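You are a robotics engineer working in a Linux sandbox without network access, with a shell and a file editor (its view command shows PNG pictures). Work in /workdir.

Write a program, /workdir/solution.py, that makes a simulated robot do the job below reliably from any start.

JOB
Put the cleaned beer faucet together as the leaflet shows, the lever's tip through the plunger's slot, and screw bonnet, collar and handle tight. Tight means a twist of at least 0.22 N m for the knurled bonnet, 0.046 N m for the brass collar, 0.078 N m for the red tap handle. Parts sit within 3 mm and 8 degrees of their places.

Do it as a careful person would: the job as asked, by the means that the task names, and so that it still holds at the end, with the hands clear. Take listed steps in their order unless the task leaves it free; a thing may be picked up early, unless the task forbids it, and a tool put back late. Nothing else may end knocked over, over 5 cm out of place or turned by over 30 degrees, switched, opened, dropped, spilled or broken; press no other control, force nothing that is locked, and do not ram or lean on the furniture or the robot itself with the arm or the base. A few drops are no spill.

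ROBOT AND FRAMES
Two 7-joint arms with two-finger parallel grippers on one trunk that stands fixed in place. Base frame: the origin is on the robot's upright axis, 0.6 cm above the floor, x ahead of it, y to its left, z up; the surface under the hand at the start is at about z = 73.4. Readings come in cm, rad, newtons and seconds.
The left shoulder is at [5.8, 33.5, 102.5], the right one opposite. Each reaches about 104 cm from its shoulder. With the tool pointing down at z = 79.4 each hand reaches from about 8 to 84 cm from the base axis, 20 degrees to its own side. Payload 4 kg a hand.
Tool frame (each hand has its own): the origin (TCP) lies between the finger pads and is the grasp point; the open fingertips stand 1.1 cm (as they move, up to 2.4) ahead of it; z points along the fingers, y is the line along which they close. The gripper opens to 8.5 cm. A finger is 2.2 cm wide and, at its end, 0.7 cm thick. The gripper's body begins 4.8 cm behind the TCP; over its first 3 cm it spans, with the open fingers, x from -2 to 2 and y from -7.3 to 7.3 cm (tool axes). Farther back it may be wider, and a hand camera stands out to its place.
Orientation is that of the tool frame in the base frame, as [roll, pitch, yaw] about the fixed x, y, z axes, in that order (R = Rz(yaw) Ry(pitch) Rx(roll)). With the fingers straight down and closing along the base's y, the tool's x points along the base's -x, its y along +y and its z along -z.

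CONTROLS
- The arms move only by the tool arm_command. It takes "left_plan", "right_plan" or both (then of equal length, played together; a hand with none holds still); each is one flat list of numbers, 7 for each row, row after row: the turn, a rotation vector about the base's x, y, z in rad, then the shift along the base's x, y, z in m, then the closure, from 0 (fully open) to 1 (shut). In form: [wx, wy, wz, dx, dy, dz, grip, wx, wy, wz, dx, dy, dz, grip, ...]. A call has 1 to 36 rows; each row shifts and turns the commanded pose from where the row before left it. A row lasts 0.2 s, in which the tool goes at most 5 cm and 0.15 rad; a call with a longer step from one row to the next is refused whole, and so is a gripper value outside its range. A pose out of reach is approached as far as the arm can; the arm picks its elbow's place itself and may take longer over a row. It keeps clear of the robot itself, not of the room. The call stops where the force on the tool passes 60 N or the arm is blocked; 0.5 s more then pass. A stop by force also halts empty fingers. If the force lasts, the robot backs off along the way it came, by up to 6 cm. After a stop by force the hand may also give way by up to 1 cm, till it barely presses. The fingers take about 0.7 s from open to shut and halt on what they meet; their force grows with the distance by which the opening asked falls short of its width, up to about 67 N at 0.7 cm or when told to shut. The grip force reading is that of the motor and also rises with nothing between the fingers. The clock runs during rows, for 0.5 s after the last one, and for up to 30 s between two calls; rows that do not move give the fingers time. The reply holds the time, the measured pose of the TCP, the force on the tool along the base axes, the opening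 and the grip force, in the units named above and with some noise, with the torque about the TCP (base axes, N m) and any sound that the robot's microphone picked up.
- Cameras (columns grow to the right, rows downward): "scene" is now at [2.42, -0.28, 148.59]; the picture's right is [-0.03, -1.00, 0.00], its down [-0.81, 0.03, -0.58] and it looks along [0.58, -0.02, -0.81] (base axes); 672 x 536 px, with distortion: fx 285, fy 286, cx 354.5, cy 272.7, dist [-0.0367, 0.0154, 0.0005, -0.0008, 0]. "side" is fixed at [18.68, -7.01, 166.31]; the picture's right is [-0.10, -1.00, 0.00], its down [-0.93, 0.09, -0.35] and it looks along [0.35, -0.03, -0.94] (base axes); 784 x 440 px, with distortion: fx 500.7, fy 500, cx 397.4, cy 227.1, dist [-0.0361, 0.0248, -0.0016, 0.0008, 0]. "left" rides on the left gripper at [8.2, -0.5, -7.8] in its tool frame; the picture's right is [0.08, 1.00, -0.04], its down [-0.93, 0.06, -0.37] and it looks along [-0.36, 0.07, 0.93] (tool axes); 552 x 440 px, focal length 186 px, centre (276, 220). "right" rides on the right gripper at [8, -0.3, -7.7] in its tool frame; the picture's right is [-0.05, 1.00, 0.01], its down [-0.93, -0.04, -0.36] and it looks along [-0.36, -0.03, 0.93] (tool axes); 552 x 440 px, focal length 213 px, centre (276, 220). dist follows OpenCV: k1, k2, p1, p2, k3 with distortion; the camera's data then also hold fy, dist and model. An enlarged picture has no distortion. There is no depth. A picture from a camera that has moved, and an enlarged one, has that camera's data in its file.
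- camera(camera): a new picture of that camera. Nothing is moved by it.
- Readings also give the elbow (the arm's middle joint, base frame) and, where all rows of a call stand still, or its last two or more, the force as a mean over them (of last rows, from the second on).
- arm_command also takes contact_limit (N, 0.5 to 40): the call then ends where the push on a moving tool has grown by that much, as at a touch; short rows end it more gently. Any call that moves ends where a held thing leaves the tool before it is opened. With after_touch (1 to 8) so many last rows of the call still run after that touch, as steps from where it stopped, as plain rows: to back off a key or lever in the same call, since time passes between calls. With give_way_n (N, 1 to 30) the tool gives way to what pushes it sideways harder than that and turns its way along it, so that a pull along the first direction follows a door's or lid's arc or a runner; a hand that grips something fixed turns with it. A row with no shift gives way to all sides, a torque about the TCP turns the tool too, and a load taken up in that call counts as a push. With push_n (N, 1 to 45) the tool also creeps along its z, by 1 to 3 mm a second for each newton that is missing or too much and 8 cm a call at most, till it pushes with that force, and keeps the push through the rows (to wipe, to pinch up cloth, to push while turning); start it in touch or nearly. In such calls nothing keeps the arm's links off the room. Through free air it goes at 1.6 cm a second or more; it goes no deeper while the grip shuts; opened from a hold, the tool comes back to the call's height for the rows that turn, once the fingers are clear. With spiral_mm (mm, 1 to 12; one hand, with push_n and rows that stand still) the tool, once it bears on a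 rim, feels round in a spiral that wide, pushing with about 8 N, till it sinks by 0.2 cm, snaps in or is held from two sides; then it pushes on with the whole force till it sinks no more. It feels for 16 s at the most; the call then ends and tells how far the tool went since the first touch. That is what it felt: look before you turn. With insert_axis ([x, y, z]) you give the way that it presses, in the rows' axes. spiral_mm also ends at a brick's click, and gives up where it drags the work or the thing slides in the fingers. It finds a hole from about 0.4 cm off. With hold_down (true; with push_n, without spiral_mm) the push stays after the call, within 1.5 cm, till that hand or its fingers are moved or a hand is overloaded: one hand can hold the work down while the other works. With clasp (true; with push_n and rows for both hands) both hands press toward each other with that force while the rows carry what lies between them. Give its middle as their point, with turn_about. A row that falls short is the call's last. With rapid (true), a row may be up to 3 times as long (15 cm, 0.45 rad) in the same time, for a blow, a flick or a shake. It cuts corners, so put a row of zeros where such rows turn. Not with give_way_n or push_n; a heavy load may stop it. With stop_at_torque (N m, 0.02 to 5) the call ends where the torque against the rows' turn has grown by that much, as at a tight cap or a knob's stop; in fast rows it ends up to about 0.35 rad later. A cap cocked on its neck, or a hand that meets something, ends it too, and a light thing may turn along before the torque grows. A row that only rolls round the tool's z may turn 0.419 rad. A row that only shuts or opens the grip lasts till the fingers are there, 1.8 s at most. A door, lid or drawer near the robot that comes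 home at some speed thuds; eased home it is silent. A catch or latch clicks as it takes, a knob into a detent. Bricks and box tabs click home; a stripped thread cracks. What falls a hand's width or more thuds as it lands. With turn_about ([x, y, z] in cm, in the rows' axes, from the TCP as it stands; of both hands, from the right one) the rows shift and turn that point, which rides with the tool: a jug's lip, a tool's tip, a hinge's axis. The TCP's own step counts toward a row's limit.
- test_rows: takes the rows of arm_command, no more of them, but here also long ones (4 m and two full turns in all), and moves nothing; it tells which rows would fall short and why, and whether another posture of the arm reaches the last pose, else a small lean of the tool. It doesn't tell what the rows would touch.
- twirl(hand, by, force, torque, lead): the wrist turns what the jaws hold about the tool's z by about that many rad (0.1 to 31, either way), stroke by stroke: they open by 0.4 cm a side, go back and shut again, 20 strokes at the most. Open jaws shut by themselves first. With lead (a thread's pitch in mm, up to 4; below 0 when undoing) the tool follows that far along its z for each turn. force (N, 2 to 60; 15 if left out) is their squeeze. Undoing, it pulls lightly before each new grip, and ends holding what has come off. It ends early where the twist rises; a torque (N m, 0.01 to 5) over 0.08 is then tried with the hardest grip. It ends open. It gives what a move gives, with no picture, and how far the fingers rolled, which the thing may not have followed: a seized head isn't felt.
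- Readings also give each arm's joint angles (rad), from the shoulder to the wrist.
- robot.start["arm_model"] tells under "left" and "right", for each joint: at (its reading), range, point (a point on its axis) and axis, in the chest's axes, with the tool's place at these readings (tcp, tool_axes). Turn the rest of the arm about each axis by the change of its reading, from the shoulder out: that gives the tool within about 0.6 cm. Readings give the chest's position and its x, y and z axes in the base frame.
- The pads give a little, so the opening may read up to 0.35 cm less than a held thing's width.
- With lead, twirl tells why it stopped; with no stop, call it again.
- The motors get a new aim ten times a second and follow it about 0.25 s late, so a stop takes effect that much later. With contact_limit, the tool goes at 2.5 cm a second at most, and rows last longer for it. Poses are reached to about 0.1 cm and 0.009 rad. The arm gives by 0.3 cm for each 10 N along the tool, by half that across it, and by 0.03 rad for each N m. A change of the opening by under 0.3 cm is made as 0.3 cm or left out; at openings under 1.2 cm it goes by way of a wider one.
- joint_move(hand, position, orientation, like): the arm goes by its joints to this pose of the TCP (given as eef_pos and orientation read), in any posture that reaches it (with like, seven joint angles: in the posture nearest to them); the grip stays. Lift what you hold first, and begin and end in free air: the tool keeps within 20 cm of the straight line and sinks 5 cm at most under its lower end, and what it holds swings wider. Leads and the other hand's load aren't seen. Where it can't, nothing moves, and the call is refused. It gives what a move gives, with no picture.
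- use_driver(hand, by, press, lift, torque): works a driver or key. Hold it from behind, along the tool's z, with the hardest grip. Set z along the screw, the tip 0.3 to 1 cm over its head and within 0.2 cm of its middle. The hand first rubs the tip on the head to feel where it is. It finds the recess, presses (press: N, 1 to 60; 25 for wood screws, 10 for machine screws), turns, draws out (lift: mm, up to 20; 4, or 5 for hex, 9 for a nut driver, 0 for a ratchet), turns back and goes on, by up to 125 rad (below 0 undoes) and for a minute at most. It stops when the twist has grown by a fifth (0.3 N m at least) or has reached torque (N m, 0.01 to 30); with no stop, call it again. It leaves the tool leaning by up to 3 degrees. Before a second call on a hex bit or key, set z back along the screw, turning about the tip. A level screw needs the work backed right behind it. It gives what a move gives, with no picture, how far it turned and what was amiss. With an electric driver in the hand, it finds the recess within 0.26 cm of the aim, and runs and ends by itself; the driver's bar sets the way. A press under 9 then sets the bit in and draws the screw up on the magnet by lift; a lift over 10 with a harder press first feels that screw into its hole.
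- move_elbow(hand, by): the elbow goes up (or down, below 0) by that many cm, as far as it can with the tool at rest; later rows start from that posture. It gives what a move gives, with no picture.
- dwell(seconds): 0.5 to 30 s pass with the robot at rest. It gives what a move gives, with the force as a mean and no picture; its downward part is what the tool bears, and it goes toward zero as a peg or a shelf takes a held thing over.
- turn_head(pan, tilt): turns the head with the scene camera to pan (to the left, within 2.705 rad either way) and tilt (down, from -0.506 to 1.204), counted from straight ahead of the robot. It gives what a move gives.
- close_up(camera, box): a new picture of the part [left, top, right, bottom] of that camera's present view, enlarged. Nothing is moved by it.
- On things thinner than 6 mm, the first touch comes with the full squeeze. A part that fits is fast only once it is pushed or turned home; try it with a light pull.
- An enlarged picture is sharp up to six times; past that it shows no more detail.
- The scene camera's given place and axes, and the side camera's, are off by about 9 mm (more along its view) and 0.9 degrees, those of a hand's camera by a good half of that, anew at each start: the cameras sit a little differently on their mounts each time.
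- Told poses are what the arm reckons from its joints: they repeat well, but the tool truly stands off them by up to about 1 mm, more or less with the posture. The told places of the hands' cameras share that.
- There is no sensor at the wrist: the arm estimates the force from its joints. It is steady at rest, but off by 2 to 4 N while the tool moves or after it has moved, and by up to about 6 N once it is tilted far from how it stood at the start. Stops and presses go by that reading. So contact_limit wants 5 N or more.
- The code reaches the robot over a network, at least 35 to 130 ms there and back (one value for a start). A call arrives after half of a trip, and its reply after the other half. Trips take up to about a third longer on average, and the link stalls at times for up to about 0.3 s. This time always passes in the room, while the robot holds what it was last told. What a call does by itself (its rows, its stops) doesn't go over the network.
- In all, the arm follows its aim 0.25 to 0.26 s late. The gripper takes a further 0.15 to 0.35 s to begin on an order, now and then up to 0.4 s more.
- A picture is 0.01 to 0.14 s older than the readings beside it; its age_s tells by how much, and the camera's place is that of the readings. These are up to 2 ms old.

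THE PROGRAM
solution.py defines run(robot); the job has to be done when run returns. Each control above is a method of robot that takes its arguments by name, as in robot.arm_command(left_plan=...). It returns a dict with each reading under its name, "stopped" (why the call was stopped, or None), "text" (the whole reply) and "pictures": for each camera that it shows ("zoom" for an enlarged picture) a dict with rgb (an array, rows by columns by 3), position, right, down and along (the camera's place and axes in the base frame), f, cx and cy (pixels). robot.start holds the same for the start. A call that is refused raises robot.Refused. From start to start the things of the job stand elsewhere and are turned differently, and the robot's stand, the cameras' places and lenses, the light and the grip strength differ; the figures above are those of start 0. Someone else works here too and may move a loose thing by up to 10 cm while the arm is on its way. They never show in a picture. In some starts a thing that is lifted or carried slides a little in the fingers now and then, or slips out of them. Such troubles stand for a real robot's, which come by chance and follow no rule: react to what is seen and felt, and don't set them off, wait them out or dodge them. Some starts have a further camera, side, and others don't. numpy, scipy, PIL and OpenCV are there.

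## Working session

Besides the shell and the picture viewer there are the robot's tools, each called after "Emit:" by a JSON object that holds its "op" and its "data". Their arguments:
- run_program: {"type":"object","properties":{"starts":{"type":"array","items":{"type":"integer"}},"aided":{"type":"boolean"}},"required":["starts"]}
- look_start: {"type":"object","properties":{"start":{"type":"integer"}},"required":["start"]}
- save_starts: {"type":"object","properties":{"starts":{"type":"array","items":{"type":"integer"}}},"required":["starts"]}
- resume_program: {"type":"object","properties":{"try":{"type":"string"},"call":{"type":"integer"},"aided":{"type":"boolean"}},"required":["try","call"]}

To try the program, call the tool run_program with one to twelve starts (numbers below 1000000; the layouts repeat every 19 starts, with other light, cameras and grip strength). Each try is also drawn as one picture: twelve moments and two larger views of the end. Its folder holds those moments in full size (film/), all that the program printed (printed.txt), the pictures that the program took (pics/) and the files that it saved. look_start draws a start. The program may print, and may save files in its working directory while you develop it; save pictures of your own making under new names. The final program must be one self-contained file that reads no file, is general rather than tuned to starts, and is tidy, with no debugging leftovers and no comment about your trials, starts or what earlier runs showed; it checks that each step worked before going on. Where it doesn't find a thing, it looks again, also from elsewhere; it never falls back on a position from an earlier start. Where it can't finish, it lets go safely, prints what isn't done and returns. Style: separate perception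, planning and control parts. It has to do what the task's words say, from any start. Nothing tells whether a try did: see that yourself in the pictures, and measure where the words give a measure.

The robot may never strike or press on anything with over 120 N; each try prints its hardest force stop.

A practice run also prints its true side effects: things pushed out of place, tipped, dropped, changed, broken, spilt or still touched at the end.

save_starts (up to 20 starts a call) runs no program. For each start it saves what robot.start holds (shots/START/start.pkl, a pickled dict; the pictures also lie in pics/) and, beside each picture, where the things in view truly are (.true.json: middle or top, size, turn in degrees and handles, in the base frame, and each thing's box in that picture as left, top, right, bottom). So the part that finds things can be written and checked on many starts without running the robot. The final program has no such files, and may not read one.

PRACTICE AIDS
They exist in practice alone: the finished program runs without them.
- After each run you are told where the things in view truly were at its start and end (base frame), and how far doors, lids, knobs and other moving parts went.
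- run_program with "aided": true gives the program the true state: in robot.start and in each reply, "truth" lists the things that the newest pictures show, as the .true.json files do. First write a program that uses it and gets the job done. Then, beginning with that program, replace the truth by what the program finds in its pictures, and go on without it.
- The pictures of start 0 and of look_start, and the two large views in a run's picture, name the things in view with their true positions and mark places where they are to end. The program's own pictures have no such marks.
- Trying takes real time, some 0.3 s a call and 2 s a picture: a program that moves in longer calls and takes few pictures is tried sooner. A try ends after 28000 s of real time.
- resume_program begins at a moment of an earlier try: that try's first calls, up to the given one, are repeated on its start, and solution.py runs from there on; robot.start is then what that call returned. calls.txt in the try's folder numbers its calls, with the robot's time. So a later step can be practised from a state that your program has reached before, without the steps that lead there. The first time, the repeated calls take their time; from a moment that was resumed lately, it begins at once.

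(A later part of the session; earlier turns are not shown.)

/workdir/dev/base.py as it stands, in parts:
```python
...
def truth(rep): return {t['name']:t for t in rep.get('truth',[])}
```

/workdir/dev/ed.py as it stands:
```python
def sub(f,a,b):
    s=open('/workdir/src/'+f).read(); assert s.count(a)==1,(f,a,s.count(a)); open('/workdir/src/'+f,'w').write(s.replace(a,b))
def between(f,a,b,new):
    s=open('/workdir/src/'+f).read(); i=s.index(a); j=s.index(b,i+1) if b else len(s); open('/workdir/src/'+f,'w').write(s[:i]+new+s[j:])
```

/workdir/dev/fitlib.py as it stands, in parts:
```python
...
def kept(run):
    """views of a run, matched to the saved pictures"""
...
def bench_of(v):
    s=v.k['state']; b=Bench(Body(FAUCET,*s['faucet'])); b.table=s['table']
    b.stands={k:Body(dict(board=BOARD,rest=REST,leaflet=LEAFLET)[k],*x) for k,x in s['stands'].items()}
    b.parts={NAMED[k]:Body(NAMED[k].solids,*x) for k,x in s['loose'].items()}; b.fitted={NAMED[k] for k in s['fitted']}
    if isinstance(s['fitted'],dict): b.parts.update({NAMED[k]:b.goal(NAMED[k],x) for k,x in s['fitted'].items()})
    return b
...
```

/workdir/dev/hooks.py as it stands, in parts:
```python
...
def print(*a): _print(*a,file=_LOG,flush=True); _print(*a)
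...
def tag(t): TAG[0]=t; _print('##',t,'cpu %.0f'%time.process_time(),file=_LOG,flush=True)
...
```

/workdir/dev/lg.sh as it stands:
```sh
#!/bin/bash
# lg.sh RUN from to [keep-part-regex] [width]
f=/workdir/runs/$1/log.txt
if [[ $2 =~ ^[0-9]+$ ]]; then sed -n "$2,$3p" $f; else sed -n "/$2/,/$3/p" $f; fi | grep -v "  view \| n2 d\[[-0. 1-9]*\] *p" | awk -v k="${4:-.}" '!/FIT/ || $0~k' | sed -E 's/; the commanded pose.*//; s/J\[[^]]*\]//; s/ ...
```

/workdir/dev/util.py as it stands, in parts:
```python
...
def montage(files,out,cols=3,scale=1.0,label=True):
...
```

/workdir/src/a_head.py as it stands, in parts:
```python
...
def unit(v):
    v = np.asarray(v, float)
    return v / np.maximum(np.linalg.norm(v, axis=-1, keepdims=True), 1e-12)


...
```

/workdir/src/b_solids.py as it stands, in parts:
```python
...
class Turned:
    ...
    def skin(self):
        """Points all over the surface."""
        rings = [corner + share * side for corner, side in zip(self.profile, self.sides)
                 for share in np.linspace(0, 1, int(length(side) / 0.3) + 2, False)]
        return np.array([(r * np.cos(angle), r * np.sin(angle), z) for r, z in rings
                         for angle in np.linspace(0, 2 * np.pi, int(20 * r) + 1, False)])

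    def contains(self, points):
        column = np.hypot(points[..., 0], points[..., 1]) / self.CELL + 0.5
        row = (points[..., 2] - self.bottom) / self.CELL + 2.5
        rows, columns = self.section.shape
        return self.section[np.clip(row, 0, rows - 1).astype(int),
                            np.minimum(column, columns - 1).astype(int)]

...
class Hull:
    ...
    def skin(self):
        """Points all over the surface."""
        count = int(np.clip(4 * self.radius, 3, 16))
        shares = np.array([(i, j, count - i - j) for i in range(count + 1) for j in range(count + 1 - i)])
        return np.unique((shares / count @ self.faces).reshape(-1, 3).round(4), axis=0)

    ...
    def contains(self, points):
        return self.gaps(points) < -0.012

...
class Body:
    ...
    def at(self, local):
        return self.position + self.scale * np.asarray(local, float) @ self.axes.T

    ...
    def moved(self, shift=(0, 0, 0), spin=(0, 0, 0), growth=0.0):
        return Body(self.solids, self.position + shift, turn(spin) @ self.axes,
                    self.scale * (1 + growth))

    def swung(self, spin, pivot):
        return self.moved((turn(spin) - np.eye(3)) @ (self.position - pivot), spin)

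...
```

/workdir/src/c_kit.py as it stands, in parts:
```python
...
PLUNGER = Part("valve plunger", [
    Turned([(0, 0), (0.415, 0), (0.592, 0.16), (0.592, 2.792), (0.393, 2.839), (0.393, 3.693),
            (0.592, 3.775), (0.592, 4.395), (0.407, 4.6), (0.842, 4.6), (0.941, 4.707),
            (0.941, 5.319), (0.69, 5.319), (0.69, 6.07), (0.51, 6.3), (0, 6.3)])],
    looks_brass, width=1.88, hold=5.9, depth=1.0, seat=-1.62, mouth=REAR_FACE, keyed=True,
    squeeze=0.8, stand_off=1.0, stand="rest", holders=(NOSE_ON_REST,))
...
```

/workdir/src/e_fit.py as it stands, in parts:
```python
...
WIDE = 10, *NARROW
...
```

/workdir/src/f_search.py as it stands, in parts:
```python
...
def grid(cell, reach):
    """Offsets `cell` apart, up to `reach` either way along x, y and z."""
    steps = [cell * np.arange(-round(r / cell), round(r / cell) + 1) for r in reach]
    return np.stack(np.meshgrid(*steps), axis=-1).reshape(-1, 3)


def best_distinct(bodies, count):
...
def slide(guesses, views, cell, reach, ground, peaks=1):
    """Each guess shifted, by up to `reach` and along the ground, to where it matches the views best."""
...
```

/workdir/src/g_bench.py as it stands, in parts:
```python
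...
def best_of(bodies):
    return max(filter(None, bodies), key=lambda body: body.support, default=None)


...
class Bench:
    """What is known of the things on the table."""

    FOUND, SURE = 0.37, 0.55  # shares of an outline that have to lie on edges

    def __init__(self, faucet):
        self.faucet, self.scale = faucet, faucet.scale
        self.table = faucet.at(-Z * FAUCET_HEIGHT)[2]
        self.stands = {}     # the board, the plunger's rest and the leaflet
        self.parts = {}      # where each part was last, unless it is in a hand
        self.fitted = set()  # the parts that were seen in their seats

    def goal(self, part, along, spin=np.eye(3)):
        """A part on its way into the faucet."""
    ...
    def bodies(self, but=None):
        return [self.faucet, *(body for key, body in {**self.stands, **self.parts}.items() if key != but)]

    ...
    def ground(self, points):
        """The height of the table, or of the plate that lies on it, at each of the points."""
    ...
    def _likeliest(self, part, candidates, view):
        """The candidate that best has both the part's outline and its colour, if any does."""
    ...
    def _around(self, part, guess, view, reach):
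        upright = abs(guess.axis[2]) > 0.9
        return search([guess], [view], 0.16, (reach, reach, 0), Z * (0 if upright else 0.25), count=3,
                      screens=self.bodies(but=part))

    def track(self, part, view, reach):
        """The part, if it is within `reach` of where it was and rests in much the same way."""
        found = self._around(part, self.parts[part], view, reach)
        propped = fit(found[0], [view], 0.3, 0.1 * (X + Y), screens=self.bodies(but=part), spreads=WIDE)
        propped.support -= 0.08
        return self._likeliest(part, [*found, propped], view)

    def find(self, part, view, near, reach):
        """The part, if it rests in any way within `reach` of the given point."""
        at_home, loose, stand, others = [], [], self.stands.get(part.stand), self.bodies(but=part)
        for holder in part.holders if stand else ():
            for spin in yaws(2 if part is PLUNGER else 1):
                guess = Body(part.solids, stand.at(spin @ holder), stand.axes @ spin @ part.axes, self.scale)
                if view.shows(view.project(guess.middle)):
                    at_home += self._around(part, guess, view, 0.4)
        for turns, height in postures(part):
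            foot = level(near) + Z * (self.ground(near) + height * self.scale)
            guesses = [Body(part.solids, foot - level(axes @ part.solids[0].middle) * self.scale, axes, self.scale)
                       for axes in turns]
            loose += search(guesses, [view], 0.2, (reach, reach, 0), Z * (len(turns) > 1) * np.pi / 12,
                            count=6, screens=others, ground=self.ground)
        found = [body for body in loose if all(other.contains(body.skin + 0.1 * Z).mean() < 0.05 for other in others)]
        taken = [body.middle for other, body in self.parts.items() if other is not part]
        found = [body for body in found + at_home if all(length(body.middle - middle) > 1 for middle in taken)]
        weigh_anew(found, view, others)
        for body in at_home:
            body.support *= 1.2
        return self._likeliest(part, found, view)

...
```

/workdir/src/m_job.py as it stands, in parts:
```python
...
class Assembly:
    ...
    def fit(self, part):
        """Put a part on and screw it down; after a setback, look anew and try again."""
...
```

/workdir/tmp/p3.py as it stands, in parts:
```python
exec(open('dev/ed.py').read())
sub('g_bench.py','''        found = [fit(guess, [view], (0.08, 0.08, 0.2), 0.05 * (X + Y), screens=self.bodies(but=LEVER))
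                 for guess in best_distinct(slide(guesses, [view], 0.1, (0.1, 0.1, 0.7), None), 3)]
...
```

Emit:
{"op": "run_program", "data": {"starts": [101,102,103,104,105,106], "aided": true}}

```text
start 101: the program ran to its end; ended at 703 s after 209 calls; force stops 0; side effects: none; picture: runs/026_start101/film.png
truly, at the start (base frame, cm): valve plunger middle [59.6, -27.4, 77.3], turned -59.0 degrees; ball lever middle [55.9, 2.8, 79.2], turned -71.0 degrees; black ball washer middle [48.5, 6.5, 76.9], turned -96.0 degrees; blue friction washer middle [50.4, 1.0, 76.8], turned 123.0 degrees; knurled bonnet middle [45.7, 10.0, 76.8], turned 155.0 degrees; brass collar middle [52.2, 8.5, 76.1], turned 99.0 degrees; red tap handle middle [51.8, 16.3, 79.9], turned 180.0 degrees; drying board middle [51.3, 7.3, 76.2], turned -71.0 degrees; plunger rest middle [59.1, -26.6, 76.0], turned -59.0 degrees
truly, at the end (base frame, cm): valve plunger middle [62.2, -10.3, 82.9], turned -88.0 degrees; ball lever middle [62.1, -8.6, 85.8], turned -92.0 degrees; black ball washer middle [62.1, -8.6, 85.8], turned -133.0 degrees; blue friction washer middle [62.2, -8.6, 86.2], turned 111.0 degrees; knurled bonnet middle [62.1, -8.7, 85.6], turned -119.0 degrees; brass collar middle [62.1, -8.6, 87.6], turned 108.0 degrees; red tap handle middle [62.1, -8.6, 92.4], turned -154.0 degrees; white spacer middle [50.1, -59.0, 76.5], turned -129.0 degrees; white spacer middle [57.0, -66.2, 76.5], turned -103.0 degrees; rubber bumper middle [53.6, -72.2, 75.7], turned -87.0 degrees; rubber bumper middle [61.5, -71.8, 75.7], turned -87.0 degrees; scrap tray middle [69.5, -51.2, 76.1], turned -80.0 degrees; black rod grip middle [71.5, -71.2, 78.7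], turned -87.0 degrees; plunger rest middle [59.1, -26.6, 76.0], turned -59.0 degrees
The faucet is together; bonnet, collar and handle are tight.

start 102: the program ran to its end; ended at 687 s after 225 calls; force stops 0; side effects: none; picture: runs/026_start102/film.png
truly, at the start (base frame, cm): valve plunger middle [50.1, -25.9, 77.2], turned -94.0 degrees; ball lever middle [61.7, 10.9, 78.9], turned -75.0 degrees; black ball washer middle [56.8, 9.5, 76.9], turned 108.0 degrees; blue friction washer middle [55.5, 14.6, 76.8], turned -74.0 degrees; knurled bonnet middle [53.3, 18.7, 76.8], turned 72.0 degrees; brass collar middle [61.1, 13.8, 76.2], turned -28.0 degrees; red tap handle middle [60.0, 22.5, 79.5], turned 4.0 degrees; plunger rest middle [50.2, -25.0, 76.0], turned -94.0 degrees; drying board middle [57.9, 15.2, 76.2], turned -75.0 degrees; white spacer middle [46.1, -44.3, 76.7], turned -64.0 degrees
truly, at the end (base frame, cm): valve plunger middle [58.4, -2.7, 82.2], turned -95.0 degrees; ball lever middle [58.6, -1.3, 84.8], turned -100.0 degrees; black ball washer middle [58.6, -1.3, 84.7], turned 99.0 degrees; blue friction washer middle [58.5, -1.2, 85.1], turned -99.0 degrees; knurled bonnet middle [58.6, -1.3, 84.5], turned 89.0 degrees; brass collar middle [58.6, -1.3, 86.3], turned 86.0 degrees; red tap handle middle [58.6, -1.3, 90.6], turned 119.0 degrees; white spacer middle [37.7, -59.6, 76.7], turned -134.0 degrees; rubber bumper middle [44.1, -65.6, 75.9], turned -42.0 degrees; rubber bumper middle [51.4, -63.9, 75.9], turned -71.0 degrees; white spacer middle [46.1, -44.3, 76.7], turned -64.0 degrees; black rod grip middle [58.6, -62.3, 79.0], turned -134.0 degrees; scrap tray middle [54.1, -52.7, 76.4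], turned -68.0 degrees; red player middle [37.8, -89.1, 76.0], turned -95.0 degrees; red player middle [45.8, -89.8, 76.0], turned -95.0 degrees; plunger rest middle [50.1, -25.0, 76.0], turned -94.0 degrees
The faucet is together; bonnet, collar and handle are tight.

start 103: the program ran to its end; ended at 949 s after 532 calls; force stops 0; side effects: none; picture: runs/026_start103/film.png
truly, at the start (base frame, cm): valve plunger middle [77.9, -14.0, 76.3], turned -100.0 degrees; ball lever middle [61.5, 29.1, 78.2], turned -60.0 degrees; black ball washer middle [54.6, 27.4, 75.9], turned -101.0 degrees; blue friction washer middle [54.0, 33.3, 75.8], turned 127.0 degrees; knurled bonnet middle [52.9, 40.3, 75.8], turned -177.0 degrees; brass collar middle [60.2, 34.9, 75.1], turned 128.0 degrees; red tap handle middle [57.5, 38.3, 78.9], turned 166.0 degrees; drying board middle [56.8, 33.6, 75.2], turned -81.0 degrees; faucet leaflet middle [82.1, 20.4, 88.0], turned -84.0 degrees
truly, at the end (base frame, cm): valve plunger middle [57.4, 25.2, 75.2], turned -78.0 degrees; ball lever middle [61.5, 29.1, 78.2], turned -60.0 degrees; black ball washer middle [54.6, 27.4, 75.9], turned -101.0 degrees; blue friction washer middle [54.0, 33.3, 75.8], turned 127.0 degrees; knurled bonnet middle [52.9, 40.3, 75.8], turned -177.0 degrees; brass collar middle [60.2, 34.9, 75.1], turned 128.0 degrees; red tap handle middle [57.5, 38.3, 78.9], turned 166.0 degrees; white spacer middle [56.0, -50.9, 75.5], turned -135.0 degrees; rubber bumper middle [60.5, -52.5, 74.7], turned -84.0 degrees; white spacer middle [57.9, -35.7, 75.5], turned -51.0 degrees; rubber bumper middle [68.5, -51.7, 74.7], turned -84.0 degrees; drying board middle [56.8, 33.6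, 75.2], turned -81.0 degrees; red player middle [62.3, -78.7, 74.8], turned -84.0 degrees; red player middle [70.2, -77.9, 74.8], turned -84.0 degrees
Setback with the valve plunger: stopped in row 9 (right hand): the held thing left the tool; the commanded pose is now the measured one.
Setback with the valve plunger: the valve plunger isn't where it was.
Setback with the valve plunger: the valve plunger isn't where it was.
Setback with the valve plunger: the valve plunger isn't where it was.
Setback with the valve plunger: the valve plunger isn't where it was.
Setback with the valve plunger: the valve plunger isn't where it was.
Setback with the valve plunger: the valve plunger isn't where it was.
Setback with the valve plunger: the valve plunger isn't where it was.
Setback with the valve plunger: there is no way to take the valve plunger.
Setback with the valve plunger: there is no way to take the valve plunger.
Stopped: the valve plunger didn't go on in 10 tries. Not done: valve plunger, ball lever, black ball washer, blue friction washer, knurled bonnet, brass collar, red tap handle.

start 104: the program ran to its end; ended at 964 s after 328 calls; force stops 0; side effects: none; picture: runs/026_start104/film.png
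truly, at the start (base frame, cm): valve plunger middle [53.3, -16.4, 77.0], turned -44.0 degrees; ball lever middle [57.3, 15.0, 78.9], turned -124.0 degrees; black ball washer middle [52.4, 18.2, 76.6], turned -123.0 degrees; blue friction washer middle [55.6, 23.2, 76.5], turned -128.0 degrees; knurled bonnet middle [57.7, 26.3, 76.5], turned 64.0 degrees; brass collar middle [58.5, 20.8, 75.8], turned 124.0 degrees; red tap handle middle [62.8, 22.6, 79.6], turned -134.0 degrees; plunger rest middle [52.6, -15.7, 75.7], turned -44.0 degrees; drying board middle [58.1, 21.5, 75.9], turned -124.0 degrees; white spacer middle [43.5, -45.6, 76.2], turned -84.0 degrees
truly, at the end (base frame, cm): valve plunger middle [61.9, -5.5, 82.6], turned -98.0 degrees; ball lever middle [62.1, -3.9, 85.6], turned -106.0 degrees; black ball washer middle [62.2, -3.8, 85.5], turned -109.0 degrees; blue friction washer middle [62.1, -3.9, 85.9], turned -110.0 degrees; knurled bonnet middle [62.1, -3.8, 85.3], turned -168.0 degrees; brass collar middle [62.1, -3.9, 87.4], turned -150.0 degrees; red tap handle middle [62.1, -3.9, 92.2], turned 61.0 degrees; white spacer middle [42.6, -57.7, 76.2], turned -98.0 degrees; rubber bumper middle [41.7, -64.6, 75.3], turned -98.0 degrees; white spacer middle [43.5, -45.6, 76.2], turned -84.0 degrees; rubber bumper middle [49.6, -65.7, 75.3], turned -98.0 degrees; black rod grip middle [59.5, -67.1, 78.1], turned -98.0 degrees; scrap tray middle [63.5, -56.9, 75.7], turned -140.0 degrees; red player middle [37.1, -90.5, 75.5], turned -98.0 degrees; red player middle [45.1, -91.6, 75.5], turned -98.0 degrees
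Setback with the ball lever: stopped in row 8 (left hand): the held thing left the tool; the commanded pose is now the measured one.
Setback with the ball lever: the ball lever isn't where it was.
Setback with the ball lever: stopped in row 3 (right hand): the held thing left the tool; the commanded pose is now the measured one.
Setback with the ball lever: it has to be taken anew from above.
The faucet is together; bonnet, collar and handle are tight.

start 105: the program ran to its end; ended at 749 s after 230 calls; force stops 0; side effects: none; picture: runs/026_start105/film.png
truly, at the start (base frame, cm): valve plunger middle [55.8, -19.6, 76.4], turned -103.0 degrees; ball lever middle [60.3, 22.6, 78.0], turned -79.0 degrees; black ball washer middle [54.1, 26.6, 76.0], turned -79.0 degrees; blue friction washer middle [55.2, 21.8, 75.9], turned -84.0 degrees; knurled bonnet middle [52.3, 31.9, 75.9], turned 152.0 degrees; brass collar middle [60.6, 25.5, 75.3], turned 105.0 degrees; red tap handle middle [59.6, 32.6, 78.6], turned 99.0 degrees; plunger rest middle [56.0, -18.7, 75.2], turned -103.0 degrees; drying board middle [56.8, 27.2, 75.4], turned -79.0 degrees
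truly, at the end (base frame, cm): valve plunger middle [61.0, -2.8, 81.3], turned -92.0 degrees; ball lever middle [61.1, -1.3, 83.9], turned -94.0 degrees; black ball washer middle [61.1, -1.3, 83.8], turned -89.0 degrees; blue friction washer middle [61.0, -1.3, 84.2], turned -100.0 degrees; knurled bonnet middle [61.1, -1.4, 83.7], turned -92.0 degrees; brass collar middle [61.1, -1.3, 85.5], turned -81.0 degrees; red tap handle middle [61.0, -1.3, 89.7], turned -111.0 degrees; white spacer middle [47.5, -57.0, 75.8], turned -92.0 degrees; rubber bumper middle [47.3, -64.0, 74.9], turned -92.0 degrees; white spacer middle [45.2, -45.4, 75.8], turned -125.0 degrees; rubber bumper middle [55.3, -64.2, 74.9], turned -92.0 degrees; scrap tray middle [61.8, -54.1, 75.4], turned -129.0 degrees; black rod grip middle [65.3, -64.5, 78.1], turned -92.0 degrees; red player middle [45.6, -90.3, 75.1], turned -92.0 degrees; red player middle [53.6, -90.5, 75.1], turned -92.0 degrees; drying board middle [56.7, 27.2, 75.4], turned -79.0 degrees
The faucet is together; bonnet, collar and handle are tight.

start 106: the program ran to its end; ended at 718 s after 253 calls; force stops 0; side effects: none; picture: runs/026_start106/film.png
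truly, at the start (base frame, cm): valve plunger middle [55.9, -30.3, 76.9], turned -109.0 degrees; ball lever middle [74.7, 6.2, 78.8], turned -73.0 degrees; black ball washer middle [68.8, 4.4, 76.5], turned 106.0 degrees; blue friction washer middle [67.2, 10.2, 76.4], turned -68.0 degrees; knurled bonnet middle [66.0, 14.3, 76.4], turned 160.0 degrees; brass collar middle [71.7, 12.5, 75.7], turned -123.0 degrees; red tap handle middle [70.9, 19.3, 79.5], turned -166.0 degrees; drying board middle [70.1, 11.0, 75.8], turned -73.0 degrees; plunger rest middle [56.2, -29.3, 75.5], turned -109.0 degrees
truly, at the end (base frame, cm): valve plunger middle [64.5, -14.3, 82.6], turned -105.0 degrees; ball lever middle [64.9, -12.6, 85.6], turned -115.0 degrees; black ball washer middle [64.9, -12.6, 85.6], turned 157.0 degrees; blue friction washer middle [65.0, -12.6, 86.0], turned -73.0 degrees; knurled bonnet middle [64.9, -12.7, 85.4], turned 121.0 degrees; brass collar middle [64.9, -12.6, 87.4], turned 22.0 degrees; red tap handle middle [64.9, -12.6, 92.4], turned 53.0 degrees; white spacer middle [36.0, -60.5, 76.2], turned -105.0 degrees; white spacer middle [42.1, -62.7, 76.2], turned -141.0 degrees; rubber bumper middle [37.2, -70.5, 75.2], turned -105.0 degrees; rubber bumper middle [45.0, -72.6, 75.2], turned -105.0 degrees; black rod grip middle [54.7, -75.1, 78.3], turned -105.0 degrees; scrap tray middle [61.9, -59.6, 75.7], turned -160.0 degrees; plunger rest middle [56.2, -29.3, 75.5], turned -109.0 degrees
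The faucet is together; bonnet, collar and handle are tight.
```

```bash
cd /workdir && grep -n "^##\|Setback" runs/026_start103/log.txt | head -24 | cut -c1-70 | tr '\n' ';'; echo; dev/lg.sh 026_start103 "insert valve" "XXXX" "plunger" 190 | head -60
```

```text
5:## survey cpu 0;11:## fingers cpu 8;21:## fingers cpu 9;29:## faucet cpu 10;39:## stock cpu 12;61:## pick valve plunger cpu 29;80:## insert valve plunger cpu 30;82:Setback with the valve plunger: stopped in row 9 (right hand): the ;83:## recover valve plunger cpu 30;91:## stock cpu 30;113:## search valve plunger cpu 50;216:## pick valve plunger cpu 79;224:Setback with the valve plunger: the valve plunger isn't where it w;225:## recover valve plunger cpu 80;233:## stock cpu 80;255:## search valve plunger cpu 103;358:## pick valve plunger cpu 132;387:Setback with the valve plunger: the valve plunger isn't where it w;388:## recover valve plunger cpu 136;396:## stock cpu 136;418:## search valve plunger cpu 159;520:## pick valve plunger cpu 189;533:Setback with the valve plunger: the valve plunger isn't where it w;534:## recover valve plunger cpu 190;
## insert plunger cpu 30
 [97.0] r n9 d[-14.29 17.45 6.26] p[63.02 0.7 88.45] lean[0.01 -0.14] yaw-1.45 f[-0.6 0.7 -0.1] w0.68 g0.1 stopped in row 9 (right hand): the held thing left the tool
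Setback with the plunger: stopped in row 9 (right hand): the held thing left the tool
## recover plunger cpu 30
 [98.3] r n3 d[0. 0. 0.] p[63.02 0.66 88.46] lean[0.01 -0.14] yaw-1.45 f[-0.6 0.6 -0.3] w2.96 g0.0 
 [99.7] r n4 d[-0.6 -0.11 4.17] p[62.39 0.6 92.66] lean[0.01 -0.14] yaw-1.45 f[0.6 0.3 -1.9] w2.96 g0.0 
 [100.5] r n1 d[-0.03 0.01 0.04] p[62.39 0.6 92.61] lean[0.01 -0.14] yaw-1.45 f[0.5 0.3 -1.9] w2.96 g0.1 
 [104.6] r n17 d[-22.39 -58.6 7.34] p[40. -58.01 99.98] lean[0.00 0.00] yaw-2.20 f[0.3 1.1 1.8] w2.96 g0.1 
## stock cpu 30
 FIT plunger [75.25 -15.40 75.22] z [0.16 0.98 0.07] sup0.06 0.14 0.17 ERR[18.4 -37.39 0.28]
 FIT plunger [76.42 -8.89 75.22] z [-0.08 -0.99 0.07] sup0.02 0.13 0.06 ERR[18.74 -37.34 0.28]
## search plunger cpu 50
 FIT plunger [76.71 -8.89 75.22] z [-0.20 -0.97 0.07] sup0.04 0.15 0.12 ERR[18.65 -37.28 0.28]
 FIT plunger [75.59 -15.45 75.22] z [0.18 0.98 0.07] sup0.03 0.18 0.07 ERR[18.78 -37.45 0.28]
 FIT plunger [57.43 27.95 75.41] z [0.00 -0.99 0.07] sup0.47 0.47 0.68 ERR[0.06 -0.5 0.46]
 FIT plunger [56.46 27.85 75.41] z [0.16 -0.98 0.07] sup0.44 0.44 0.55 ERR[-0.38 -0.55 0.46]
 FIT plunger [57.40 27.96 75.41] z [0.01 -0.99 0.07] sup0.47 0.47 0.65 ERR[0.04 -0.48 0.46]
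 FIT plunger [56.57 27.83 75.41] z [0.14 -0.98 0.07] sup0.43 0.43 0.54 ERR[-0.35 -0.59 0.46]
 FIT plunger [79.28 10.83 74.58] z [0.00 -0.99 0.07] sup0.35 0.5 0.28 ERR[21.9 -17.62 -0.36]
 FIT plunger [78.27 10.76 74.58] z [0.17 -0.98 0.07] sup0.28 0.53 0.21 ERR[21.43 -17.64 -0.36]
 FIT plunger [64.15 30.02 74.58] z [0.90 0.42 0.07] sup0.03 0.13 0.08 ERR[9.71 6.2 -0.36]
 FIT plunger [39.10 31.51 74.58] z [0.08 -0.99 0.07] sup0.16 0.16 0.49 ERR[-18.02 3.08 -0.36]
 FIT plunger [33.68 25.80 74.58] z [0.99 0.08 0.07] sup0.10 0.24 0.17 ERR[-20.48 0.88 -0.36]
 FIT plunger [76.72 -44.60 74.58] z [-0.56 0.82 0.07] sup0.48 0.48 0.64 ERR[17.49 -67.12 -0.36]
 FIT plunger [75.60 -43.03 74.58] z [-0.54 0.83 0.07] sup0.38 0.38 0.64 ERR[16.42 -65.52 -0.36]
 FIT plunger [42.65 -58.30 74.58] z [0.98 0.17 0.07] sup0.19 0.19 0.61 ERR[-11.55 -82.92 -0.36]
 FIT plunger [48.90 -58.31 74.58] z [-0.16 0.98 0.07] sup0.15 0.23 0.25 ERR[-9.04 -80.31 -0.36]
 FIT plunger [62.16 14.42 75.24] z [0.24 -0.96 0.07] sup0.24 0.24 0.53 ERR[5.56 -13.93 0.3]
 FIT plunger [64.68 5.51 75.24] z [-0.30 0.94 0.07] sup0.20 0.2 0.67 ERR[6.29 -16.59 0.3]
 FIT plunger [76.16 -35.01 74.58] z [0.81 0.58 0.07] sup0.02 0.29 0.03 ERR[21.4 -58.31 -0.36]
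 FIT plunger [77.84 -10.07 76.53] z [-0.23 -0.97 0.] sup0.00 0.05 0.02 ERR[19.69 -38.45 1.34]
 [136.3] l n16 d[32.06 -39.59 -13.08] p[71.94 18.45 87.02] lean[-0.00 -0.00] yaw1.59 f[1.1 0.9 -0.9] w8.47 g0.0 
 FIT plunger [65.29 7.31 75.24] z [-0.49 0.86 0.07] sup0.00 0.0 0.0 ERR[6.27 -15.06 0.3]
 FIT plunger [64.28 6.06 75.24] z [-0.26 0.96 0.07] sup0.00 0.0 0.0 ERR[6.03 -16. 0.3]
 [139.3] l n6 d[0. -14. 0.29] p[71.94 4.43 87.24] lean[-0.02 -0.05] yaw1.59 f[0.3 0.4 -0.3] w8.47 g0.1 
 FIT plunger [68.76 10.84 74.58] z [0.99 0.01 0.07] sup0.02 0.24 0.03 ERR[14.62 -14.31 -0.36]
 FIT plunger [67.82 5.18 74.58] z [0.99 0.02 0.07] sup0.02 0.22 0.03 ERR[13.67 -19.93 -0.36]
 [143.6] l n12 d[-9.18 35.79 -0.29] p[62.75 40.24 87.08] lean[-0.00 -0.00] yaw1.59 f[-0.5 -0.4 -0.3] w8.47 g0.0 
 FIT plunger [62.09 28.97 75.41] z [-0.96 -0.25 0.07] sup0.28 0.28 0.49 ERR[1.55 2.94 0.46]
 FIT plunger [52.83 26.56 75.41] z [0.96 0.27 0.07] sup0.21 0.27 0.31 ERR[-1.43 2.25 0.46]
 [146.8] l n6 d[0. -14. 0.] p[62.74 26.25 87.03] lean[-0.00 -0.00] yaw1.59 f[-0.5 1.3 0.3] w8.47 g0.0 
 FIT plunger [56.87 28.01 75.41] z [0.24 -0.96 0.07] sup0.36 0.36 0.76 ERR[0.28 -0.34 0.46]
 FIT plunger [62.51 25.89 75.41] z [-0.98 -0.16 0.07] sup0.22 0.25 0.36 ERR[1.9 0.17 0.46]
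 [148.8] l n1 d[-0.14 0.05 0.11] p[62.57 26.28 87.16] lean[-0.00 -0.00] yaw1.58 f[-0.2 0.5 -0.8] w8.47 g0.1 
 [151.8] l n12 d[-22.74 31.75 12.97] p[39.78 58.14 100.12] lean[-0.00 -0.00] yaw2.19 f[0. -0.1 -1.3] w8.47 g0.0 
 [156.4] r n20 d[44.07 52.51 -11.07] p[84.13 -5.46 89.01] lean[0.13 -0.37] yaw-1.60 f[-1.4 -0.5 -2.4] w2.96 g0.1 
 FIT plunger [76.20 -9.69 75.22] z [0.98 -0.14 0.07] sup0.29 0.29 0.55 ERR[22.02 -35.36 0.28]
 FIT plunger [77.38 -15.06 76.53] z [0.06 0.99 0.] sup0.13 0.23 0.22 ERR[20.2 -37.01 1.34]
 [159.6] r n6 d[-0. -14. -0.19] p[83.99 -19.48 88.82] lean[0.05 -0.28] yaw-1.60 f[0. 0.4 -1.8] w2.96 g0.0 
 FIT plunger [77.54 -14.51 76.53] z [0.14 0.98 0.] sup0.21 0.31 0.27 ERR[20.62 -36.49 1.34]
 FIT plunger [75.54 -15.28 75.22] z [0.99 -0.10 0.07] sup0.20 0.25 0.32 ERR[21.38 -40.82 0.28]
 [161.7] r n1 d[-0.08 0.01 0.09] p[84.01 -19.44 88.94] lean[0.04 -0.28] yaw-1.60 f[0.4 0.2 -1.8] w2.96 g0.1 
 [165.8] r n16 d[-43.99 -38.52 11.18] p[40. -57.98 100.21] lean[-0.00 -0.00] yaw-2.20 f[0.6 0. -0.1] w2.96 g0.1 
 FIT plunger [60.68 -36.18 74.58] z [-0.90 0.41 0.07] sup0.19 0.22 0.35 ERR[0.32 -60.04 -0.36]
 FIT plunger [46.01 -31.24 74.58] z [-0.16 0.98 0.07] sup0.15 0.22 0.26 ERR[-11.92 -53.23 -0.36]
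 FIT plunger [78.69 -31.49 74.58] z [-0.89 -0.44 0.07] sup0.30 0.3 0.77 ERR[18.38 -58.14 -0.36]
 FIT plunger [76.19 -33.06 74.58] z [-0.90 -0.42 0.07] sup0.26 0.26 0.79 ERR[15.85 -59.64 -0.36]
 FIT plunger [76.17 -34.82 74.58] z [0.86 0.50 0.07] sup0.00 0.27 0.01 ERR[21.58 -58.38 -0.36]
 FIT plunger [74.65 -35.69 74.58] z [0.86 0.49 0.07] sup0.00 0.27 0.01 ERR[20.08 -59.28 -0.36]
 FIT plunger [37.55 -10.65 74.58] z [0.99 0.10 0.07] sup0.19 0.19 0.74 ERR[-16.61 -35.52 -0.36]
```

```bash
cd /workdir && dev/lg.sh 026_start103 61 81 "plunger" 190 | tail -8; cat > dev/v.py <<'EOF'
# v.py RUN scale n1 n2 ... : montage of kept views
exec(open('/workdir/dev/fitlib.py').read())
V=kept(sys.argv[1]); k=float(sys.argv[2])
montage([V[int(n)].rgb for n in sys.argv[3:]],'/workdir/tmp/a.png',cols=3,scale=k)
EOF
sed -n 358,387p runs/026_start103/log.txt | grep "view\|plunger" | cut -c1-200; python3 dev/v.py 026_start103 0.6 $(sed -n 113,125p runs/026_start103/log.txt | grep view | sed -n 2p | awk '{print $2}') $(sed -n 358,387p runs/026_start103/log.txt | grep view | awk '{print $2}')
```

```text
 FIT plunger [78.51 -10.78 76.55] z [-0.17 -0.98 0.00] sup0.57 0.57 0.77 ERR[0.04 0. 0.26]
 roll 0.0 0.95
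 [85.6] r n10 d[0.57 -0.1 -4.16] cl10 p[77.39 -16.8 78.03] lean[-0.02 -0.13] yaw-1.74 f[0.2 0.1 1.2] w2.92 g0.1 
 [92.0] r n3 d[0. 0. 0.] p[77.39 -16.8 77.92] lean[-0.02 -0.13] yaw-1.74 f[-0.6 0.6 0.4] w1.97 g41.0 
 TRUE plunger ([78.0, -14.0, 76.4], -99.0, 2, [75.3, 77.4])
 [94.6] r n10 d[0. 0. 4.2] cl20 p[77.35 -16.8 82.24] lean[-0.02 -0.13] yaw-1.74 f[0.4 -1.2 -2.2] w1.97 g41.5 
## insert plunger cpu 30
 [97.0] r n9 d[-14.29 17.45 6.26] p[63.02 0.7 88.45] lean[0.01 -0.14] yaw-1.45 f[-0.6 0.7 -0.1] w0.68 g0.1 stopped in row 9 (right hand): the held thing left the tool
## pick valve plunger cpu 132
    plan valve plunger seats 1.535815949856366 right [ 0.1   -0.137  0.    -1.548] proper_holds 1.9479267447695698
    view 95 right
    FIT valve plunger [57.488 28.588 75.415] x [ 0.   -0.08 -1.  ] z [ 0.008 -0.997  0.077] s1.036 sup0.28 0.28 0.47 [0.7  0.52 0.33]  ERR[0.12 0.13 0.46]
    FIT valve plunger [57.481 28.577 75.402] x [-0.   -0.07 -1.  ] z [ 0.008 -0.998  0.069] s1.036 sup0.20 0.2 0.47 [0.7  0.52 0.33]  ERR[0.11 0.12 0.43]
    FIT valve plunger [56.355 28.485 75.415] x [ 0.02 -0.07 -1.  ] z [ 0.271 -0.959  0.077] s1.036 sup0.39 0.39 0.55 [0.58 0.44 0.27]  ERR[-0.16  0.15  0.46]
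    FIT valve plunger [59.184 18.37  74.586] x [-0.02  0.07 -1.  ] z [-0.267  0.961  0.077] s1.036 sup0.34 0.39 0.35 [0.82 0.57 0.39]  ERR[ 0.91 -3.69 -0.36]
    plan valve plunger seats 1.6204245613371517 right [ 0.133 -0.106  0.    -1.278] proper_holds 1.9479267447695698
    view 96 right
    FIT valve plunger [56.365 28.432 75.415] x [ 0.02 -0.07 -1.  ] z [ 0.261 -0.962  0.077] s1.036 sup0.35 0.35 0.52 [0.56 0.43 0.25]  ERR[-0.18  0.09  0.46]
    FIT valve plunger [56.398 28.375 75.33 ] x [ 0.   -0.01 -1.  ] z [ 0.262 -0.965  0.011] s1.036 sup0.33 0.33 0.54 [0.52 0.41 0.24]  ERR[-0.15  0.03  0.17]
    FIT valve plunger [56.779 28.533 75.415] x [ 0.01 -0.08 -1.  ] z [ 0.169 -0.983  0.077] s1.036 sup0.44 0.44 0.61 [0.57 0.42 0.24]  ERR[-0.07  0.13  0.46]
    FIT valve plunger [59.16  18.311 74.586] x [-0.02  0.07 -1.  ] z [-0.259  0.963  0.077] s1.036 sup0.33 0.37 0.35 [0.81 0.58 0.4 ]  ERR[ 0.91 -3.75 -0.36]
    view 97 right
    FIT valve plunger [56.792 28.535 75.416] x [ 0.    0.03 -1.  ] z [ 0.178 -0.983 -0.033] s1.036 sup0.37 0.37 0.6 [0.57 0.41 0.22]  ERR[-0.03  0.13  0.11]
    FIT valve plunger [56.706 28.693 75.415] x [ 0.01 -0.08 -1.  ] z [ 0.178 -0.981  0.077] s1.036 sup0.31 0.31 0.55 [0.56 0.43 0.23]  ERR[-0.11  0.29  0.46]
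Setback with the valve plunger: the valve plunger isn't where it was.
```

View /workdir/tmp/a.png

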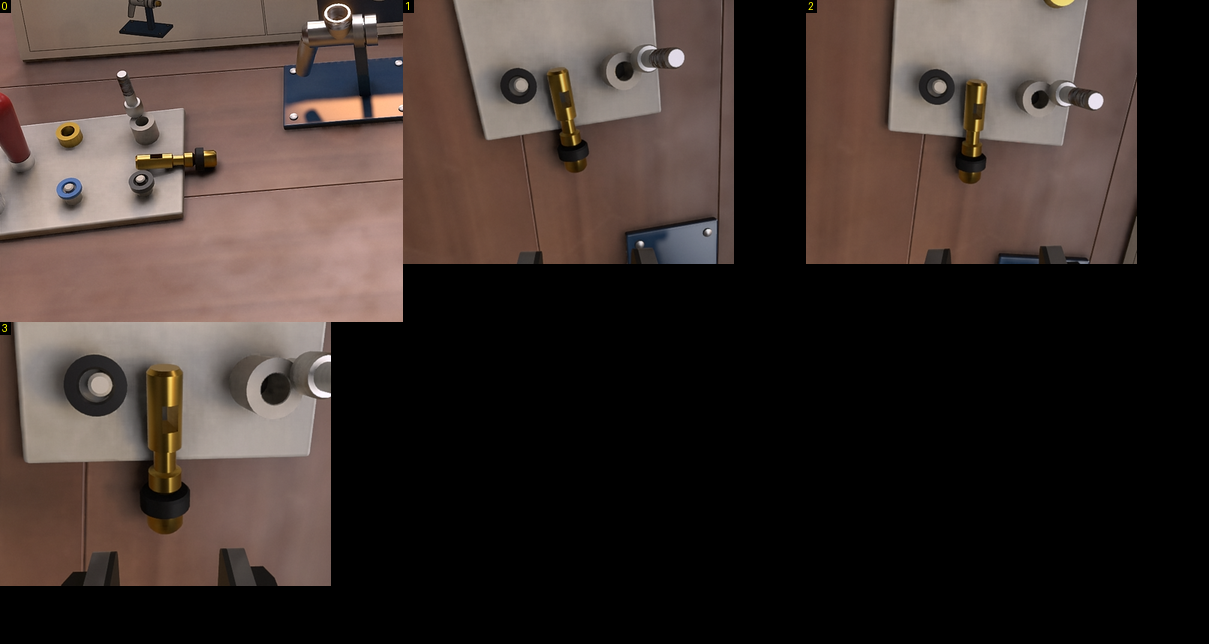

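```bash
cd /workdir && cat > tmp/p4.py <<'EOF'
exec(open('dev/ed.py').read())
between('g_bench.py','    def track(self','    def find(self','''    def _grounded(self, body, view):
        """The body moved along the line of sight until it just touches the ground."""
        sight = unit(body.middle - view.eye)
        skins = body.skin + np.arange(-2, 2, 0.04)[:, None, None] * sight
        clear = (skins[..., 2] > self.ground(skins) - 0.02).all(axis=1)
        return body.moved(skins[clear.argmin() - 1, 0] - body.skin[0])

    def _propped(self, part, seen, view):
        """The best placing of a part that is seen about there, if it leans on something."""
        guesses = [self._grounded(seen.swung(seen.axes @ lean, seen.middle), view)
                   for lean in grid(0.13, (0.52, 0.52, 0))]
        found, screens = [], self.bodies(but=part)
        for guess in best_distinct(slide(guesses, [view], 0.12, (0.8, 0.8, 0), None), 3):
            guess = fit(guess, [view], (0.2, 0.2, 0), 0.08, screens=screens)
            found.append(fit(self._grounded(guess, view), [view], (0.2, 0.2, 0), 0.03, screens=screens))
        return best_of(found)

    def track(self, part, view, reach):
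        """The part, if it is within `reach` of where it was and rests in much the same way."""
        found = self._around(part, self.parts[part], view, reach)
        leaning = [fit(found[0], [view], 0.3, 0.1 * (X + Y), screens=self.bodies(but=part), spreads=WIDE)]
        if found[0].support < self.SURE:
            leaning.append(self._propped(part, found[0], view))
        for body in leaning:
            body.support *= self.ODD
        return self._likeliest(part, found + leaning, view)

''')
sub('g_bench.py','''    FOUND, SURE = 0.37, 0.55  # shares of an outline that have to lie on edges
''','''    FOUND, SURE = 0.37, 0.55  # shares of an outline that have to lie on edges
    ODD, USUAL = 0.88, 1.2    # how much that share counts for a part that leans, and for one in its holder
''')
sub('g_bench.py','''        found = [body for body in loose if all(other.contains(body.skin + 0.1 * Z).mean() < 0.05 for other in others)]
''','''        propped = [self._propped(part, body, view) for body in best_distinct(loose, 4)]
        found = [body for body in loose + propped
                 if all(other.contains(body.skin + 0.1 * Z).mean() < 0.05 for other in others)]
''')
sub('g_bench.py','''        for body in at_home:
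            body.support *= 1.2
''','''        for body in at_home + propped:
            body.support *= self.USUAL if body in at_home else self.ODD
''')
EOF
python3 tmp/p4.py; cat > dev/t9.py <<'EOF'
exec(open('/workdir/dev/fitlib.py').read())
import time
V=kept('026_start103'); n0=[i for i,v in enumerate(V) if v.tag.startswith('search')][1]
print(V[97].truth['valve plunger'])
for n in (n0,95,96,97):
    v=V[n]; b=bench_of(v); t0=time.time()
    f=b.find(PLUNGER,v,np.array([57.4,25.2,74.5]),6) if n==n0 else b.track(PLUNGER,v,1.2)
    print(n,f and f.at(Z*3.15),time.time()-t0)
EOF
OMP_NUM_THREADS=1 python3 dev/t9.py 2>&1 | cut -c1-200; cat dev/t7.py
```

```text
{'name': 'valve plunger', 'centre': [57.4, 25.2, 75.2], 'size': [6.6, 2.0, 2.0], 'yaw': -78.0, 'tilt': 15, 'foot_top_z': [73.4, 76.9]}
    FIT valve plunger [56.973 28.102 75.979] x [-0.04  0.18 -0.98] z [ 0.21  -0.96  -0.186] s1.036 sup0.72 0.72 0.68 [0.6  0.43 0.26]
    FIT valve plunger [57.172 28.127 75.654] x [-0.01  0.08 -1.  ] z [ 0.145 -0.986 -0.086] s1.036 sup0.68 0.68 0.71 [0.6  0.43 0.26]
27 [57.657 24.969 75.372] 3.516202449798584
    FIT valve plunger [56.447 28.441 75.725] x [-0.02  0.08 -1.  ] z [ 0.254 -0.964 -0.08 ] s1.036 sup0.39 0.39 0.59 [0.53 0.41 0.23]
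    FIT valve plunger [57.488 28.588 75.415] x [ 0.   -0.08 -1.  ] z [ 0.008 -0.997  0.077] s1.036 sup0.28 0.28 0.47 [0.7  0.52 0.33]
95 [57.276 25.295 75.464] 0.91524338722229
    FIT valve plunger [56.66  28.258 76.632] x [-0.08  0.3  -0.95] z [ 0.215 -0.927 -0.308] s1.036 sup0.48 0.48 0.7 [0.52 0.39 0.23]
    FIT valve plunger [56.398 28.375 75.33 ] x [ 0.   -0.01 -1.  ] z [ 0.262 -0.965  0.011] s1.036 sup0.36 0.36 0.54 [0.52 0.41 0.24]
96 [57.362 25.233 75.626] 0.9483804702758789
    FIT valve plunger [56.698 28.411 75.995] x [-0.03  0.17 -0.98] z [ 0.203 -0.964 -0.174] s1.036 sup0.66 0.66 0.71 [0.55 0.39 0.22]
    FIT valve plunger [56.792 28.535 75.416] x [ 0.    0.03 -1.  ] z [ 0.178 -0.983 -0.033] s1.036 sup0.39 0.39 0.6 [0.57 0.41 0.22]
97 [57.361 25.266 75.427] 1.067338228225708
exec(open('/workdir/dev/fitlib.py').read())
import time
QUIET[0]=True
CAND=[]
_l=Bench._likeliest
def lk(self,part,c,view):
    r=_l(self,part,c,view); CAND[:]=c; return r
Bench._likeliest=lk
def rep(part,truth):
    e=[length(b.at(Z*part.height/2)-truth[part.name]['centre']) for b in CAND]
    t=max([b.support for b,x in zip(CAND,e) if x<.5],default=0); n=max([b.support for b,x in zip(CAND,e) if .5<=x<2],default=0); f=max([b.support for b,x in zip(CAND,e) if x>=2],default=0)
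    return '%s %.2f/%.2f/%.2f%s'%(part.name.split()[0 if part in WASHERS else -1][:5],t,n,f,'!' if t<max(n,f) else '')
if __name__=='__main__':
  for r in sys.argv[1:]:
    V=kept(r); T=V[0].truth
    for v in V:
        for k,x in v.truth.items(): T.setdefault(k,x)
    S=[v for v in V if v.tag=='stock'][:3]; out=[]; t0=time.time()
    b=bench_of(S[1]); b.follow_board(S[1])
    for part in (HANDLE, BONNET, LEVER, BLUE_WASHER, BLACK_WASHER, COLLAR, PLUNGER):
        f=b.find(part,S[1 if part.stand=='board' else 2],b.stands[part.stand].position,11 if part.stand=='board' else 4)
        if f: b.parts[part]=f
        out.append(rep(part,T))
    print(r,*out,'%.0fs'%(time.time()-t0),flush=True)
```

```bash
cd /workdir && OMP_NUM_THREADS=1 python3 dev/t7.py 026_start10{1,2,3,4} 021_start16; dev/lg.sh 026_start104 "insert ball lever" "pick black" "lever" 150 | grep -v "held \|sup0.[012]" | awk '/## recover/{c++} c>=2' | grep -v "^ \[.*n[0-9]* d.*g0.[0-9] $" | head -50
```

```text
026_start101 handl 0.83/0.00/0.04 bonne 0.81/0.58/0.46 lever 1.10/0.30/0.51 blue 1.00/0.00/0.11 black 1.15/0.00/0.06 colla 0.83/0.00/0.00 plung 0.93/0.39/0.00 21s
026_start102 handl 0.83/0.28/0.12 bonne 0.84/0.54/0.37 lever 1.13/0.42/0.24 blue 0.95/0.00/0.00 black 1.17/0.54/0.47 colla 0.90/0.53/0.00 plung 0.97/0.41/0.00 20s
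026_start103 handl 0.00/0.85/0.52! bonne 0.00/0.86/0.34! lever 0.94/0.88/0.66 blue 0.00/0.99/0.00! black 1.15/0.00/0.09 colla 0.89/0.74/0.00 plung 0.00/0.92/0.19! 20s
026_start104 handl 0.88/0.20/0.53 bonne 0.82/0.35/0.34 lever 1.05/0.00/0.41 blue 0.86/0.26/0.00 black 0.97/0.00/0.23 colla 0.86/0.00/0.00 plung 0.98/0.37/0.01 19s
021_start16 handl 0.93/0.38/0.59 bonne 0.94/0.29/0.34 lever 0.91/0.53/0.23 blue 0.88/0.00/0.00 black 1.05/0.00/0.06 colla 0.89/0.00/0.00 plung 0.91/0.26/0.07 19s
## recover lever cpu 33
 along lever None
 TRUE lever ([57.0, -13.1, 75.2], -136.0, 94, [74.0, 76.4])
 FIT lever [62.89 -4.56 82.54] z [-0.34 0.34 0.87] sup0.32 0.32 0.84 ERR[4.74 9.71 10.33]
 along lever None
 TRUE lever ([57.0, -13.1, 75.2], -136.0, 94, [74.0, 76.4])
## stock cpu 34
 FIT lever [55.92 19.89 75.20] z [0. 0. 1.] sup0.36 0.36 0.57 ERR[-1.08 33. 3.42]
## search lever cpu 57
 FIT lever [55.26 -10.26 75.33] z [0.49 -0.86 -0.07] sup0.76 0.76 0.95 ERR[-0.05 -0.12 -0.14]
 FIT lever [54.22 -9.21 75.33] z [0.50 -0.86 -0.07] sup0.45 0.45 0.74 ERR[-1.07 0.94 -0.14]
 FIT lever [55.26 -10.26 75.33] z [0.49 -0.86 -0.07] sup0.76 0.76 0.95 ERR[-0.05 -0.12 -0.14]
 TRUE lever ([57.0, -13.1, 75.2], -136.0, 94, [74.0, 76.4])
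## pick lever cpu 58
 plan lever seats 4.51 right [0.67 0.38 0. -1.05] proper_holds 0.94
 FIT lever [55.27 -10.24 75.33] z [0.48 -0.87 -0.07] sup0.42 0.42 0.75 ERR[-0.07 -0.11 -0.14]
 FIT lever [55.27 -10.23 75.34] z [0.48 -0.87 -0.07] sup0.33 0.33 0.76 ERR[-0.07 -0.11 -0.12]
 FIT lever [55.26 -10.24 75.33] z [0.48 -0.87 -0.07] sup0.45 0.45 0.73 ERR[-0.08 -0.11 -0.14]
 FIT lever [55.23 -10.24 75.33] z [0.51 -0.85 -0.07] sup0.42 0.42 0.64 ERR[-0.01 -0.06 -0.14]
 FIT lever [55.25 -10.26 75.41] z [0.51 -0.85 -0.06] sup0.39 0.39 0.63 ERR[0.01 -0.09 -0.01]
 [195.6] r n5 d[0. 0. 0.] {'push_n': 4} p[58.87 -16.24 76.99] lean[0.66 0.40] yaw-1.02 f[-0. 2.6 8.7] w0.95 g66.0 
 TRUE lever ([57.1, -13.2, 75.2], -137.0, 94, [74.0, 76.4])
 [198.2] r n10 d[0. 0. 4.2] cl20 p[58.8 -16.43 80.66] lean[0.66 0.40] yaw-1.02 f[1.4 0.7 -3.5] w0.95 g66.4 
 [199.4] r n3 d[0.07 0.19 0.53] cl20 p[58.89 -16.17 81.22] lean[0.66 0.39] yaw-1.03 f[0.8 1.1 -1.7] w0.95 g66.9 
## insert lever cpu 60
## recover lever cpu 60
## stock cpu 60
 FIT lever [55.92 19.88 75.20] z [0. 0. 1.] sup0.36 0.36 0.56 ERR[-2.08 35.69 3.42]
## search lever cpu 82
 FIT lever [56.49 -12.86 75.33] z [0.42 -0.9 -0.07] sup0.79 0.79 0.95 ERR[-0.05 -0.14 -0.14]
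 FIT lever [56.49 -12.86 75.33] z [0.42 -0.9 -0.07] sup0.79 0.79 0.95 ERR[-0.05 -0.14 -0.14]
 TRUE lever ([58.0, -15.8, 75.2], -147.0, 94, [73.9, 76.5])
## pick lever cpu 83
 plan lever seats 3.98 right [0.62 0.29 0. -4.26] proper_holds 0.94
 FIT lever [56.52 -12.72 75.33] z [0.42 -0.90 -0.07] sup0.57 0.57 0.79 ERR[-0.02 -0. -0.14]
 FIT lever [56.52 -12.72 75.34] z [0.42 -0.90 -0.08] sup0.50 0.5 0.79 ERR[-0.03 0. -0.14]
 FIT lever [56.44 -12.68 75.33] z [0.44 -0.89 -0.07] sup0.64 0.64 0.78 ERR[-0.03 0.08 -0.14]
 FIT lever [56.47 -12.75 75.37] z [0.44 -0.89 -0.07] sup0.58 0.58 0.77 ERR[0. 0.01 -0.1]
 [251.4] r n5 d[0. 0. 0.] {'push_n': 4} p[59.26 -18.28 76.99] lean[0.61 0.30] yaw-4.24 f[-1.4 0. 5.9] w0.92 g38.6 
 TRUE lever ([58.0, -15.8, 75.1], -148.0, 94, [73.8, 76.4])
 [254.0] r n10 d[0. 0. 4.2] cl20 p[59.24 -18.34 80.89] lean[0.61 0.30] yaw-4.25 f[0.4 0.1 -0.9] w0.92 g37.8 
 [254.9] r n2 d[0.02 0.06 0.3] cl20 p[59.22 -18.19 81.18] lean[0.61 0.31] yaw-4.24 f[-0.1 0.2 -1.] w0.92 g37.9 
## insert lever cpu 83
 [260.9] r n27 d[0.02 10.84 12.23] p[59.24 -7.35 93.37] lean[0.88 0.36] yaw-1.18 f[0.6 0.9 -2.5] w0.92 g37.9 
 TRUE lever ([62.0, -3.8, 90.9], -34.0, 4, [87.4, 94.3])
 [264.3] r n2 d[-0.06 0.1 -1.89] cl12 p[62.86 -5.79 91.5] lean[0.88 0.35] yaw-1.18 f[0.4 1.1 -2.9] w0.92 g38.1 
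 [267.5] r n15 d[0. 0. -3.51] cl8 p[62.88 -5.8 88.82] lean[0.88 0.35] yaw-1.18 f[0.1 1. -1.1] w0.92 g38.0 stopped in row 13 (right hand): CONTACT
 at [0.04 -0.00 0.61]
 [284.7] r n3 d[0. 0. 0.] {'push_n': 8, 'spiral_mm': 3, 'insert_axis': [-0.0, -0.0, -1.0]} p[62.81 -5.81 88.69] lean[0.88 0.35] yaw-1.16 f[0.2 0.3 5.3
 at [0.06 0.02 0.48]
```

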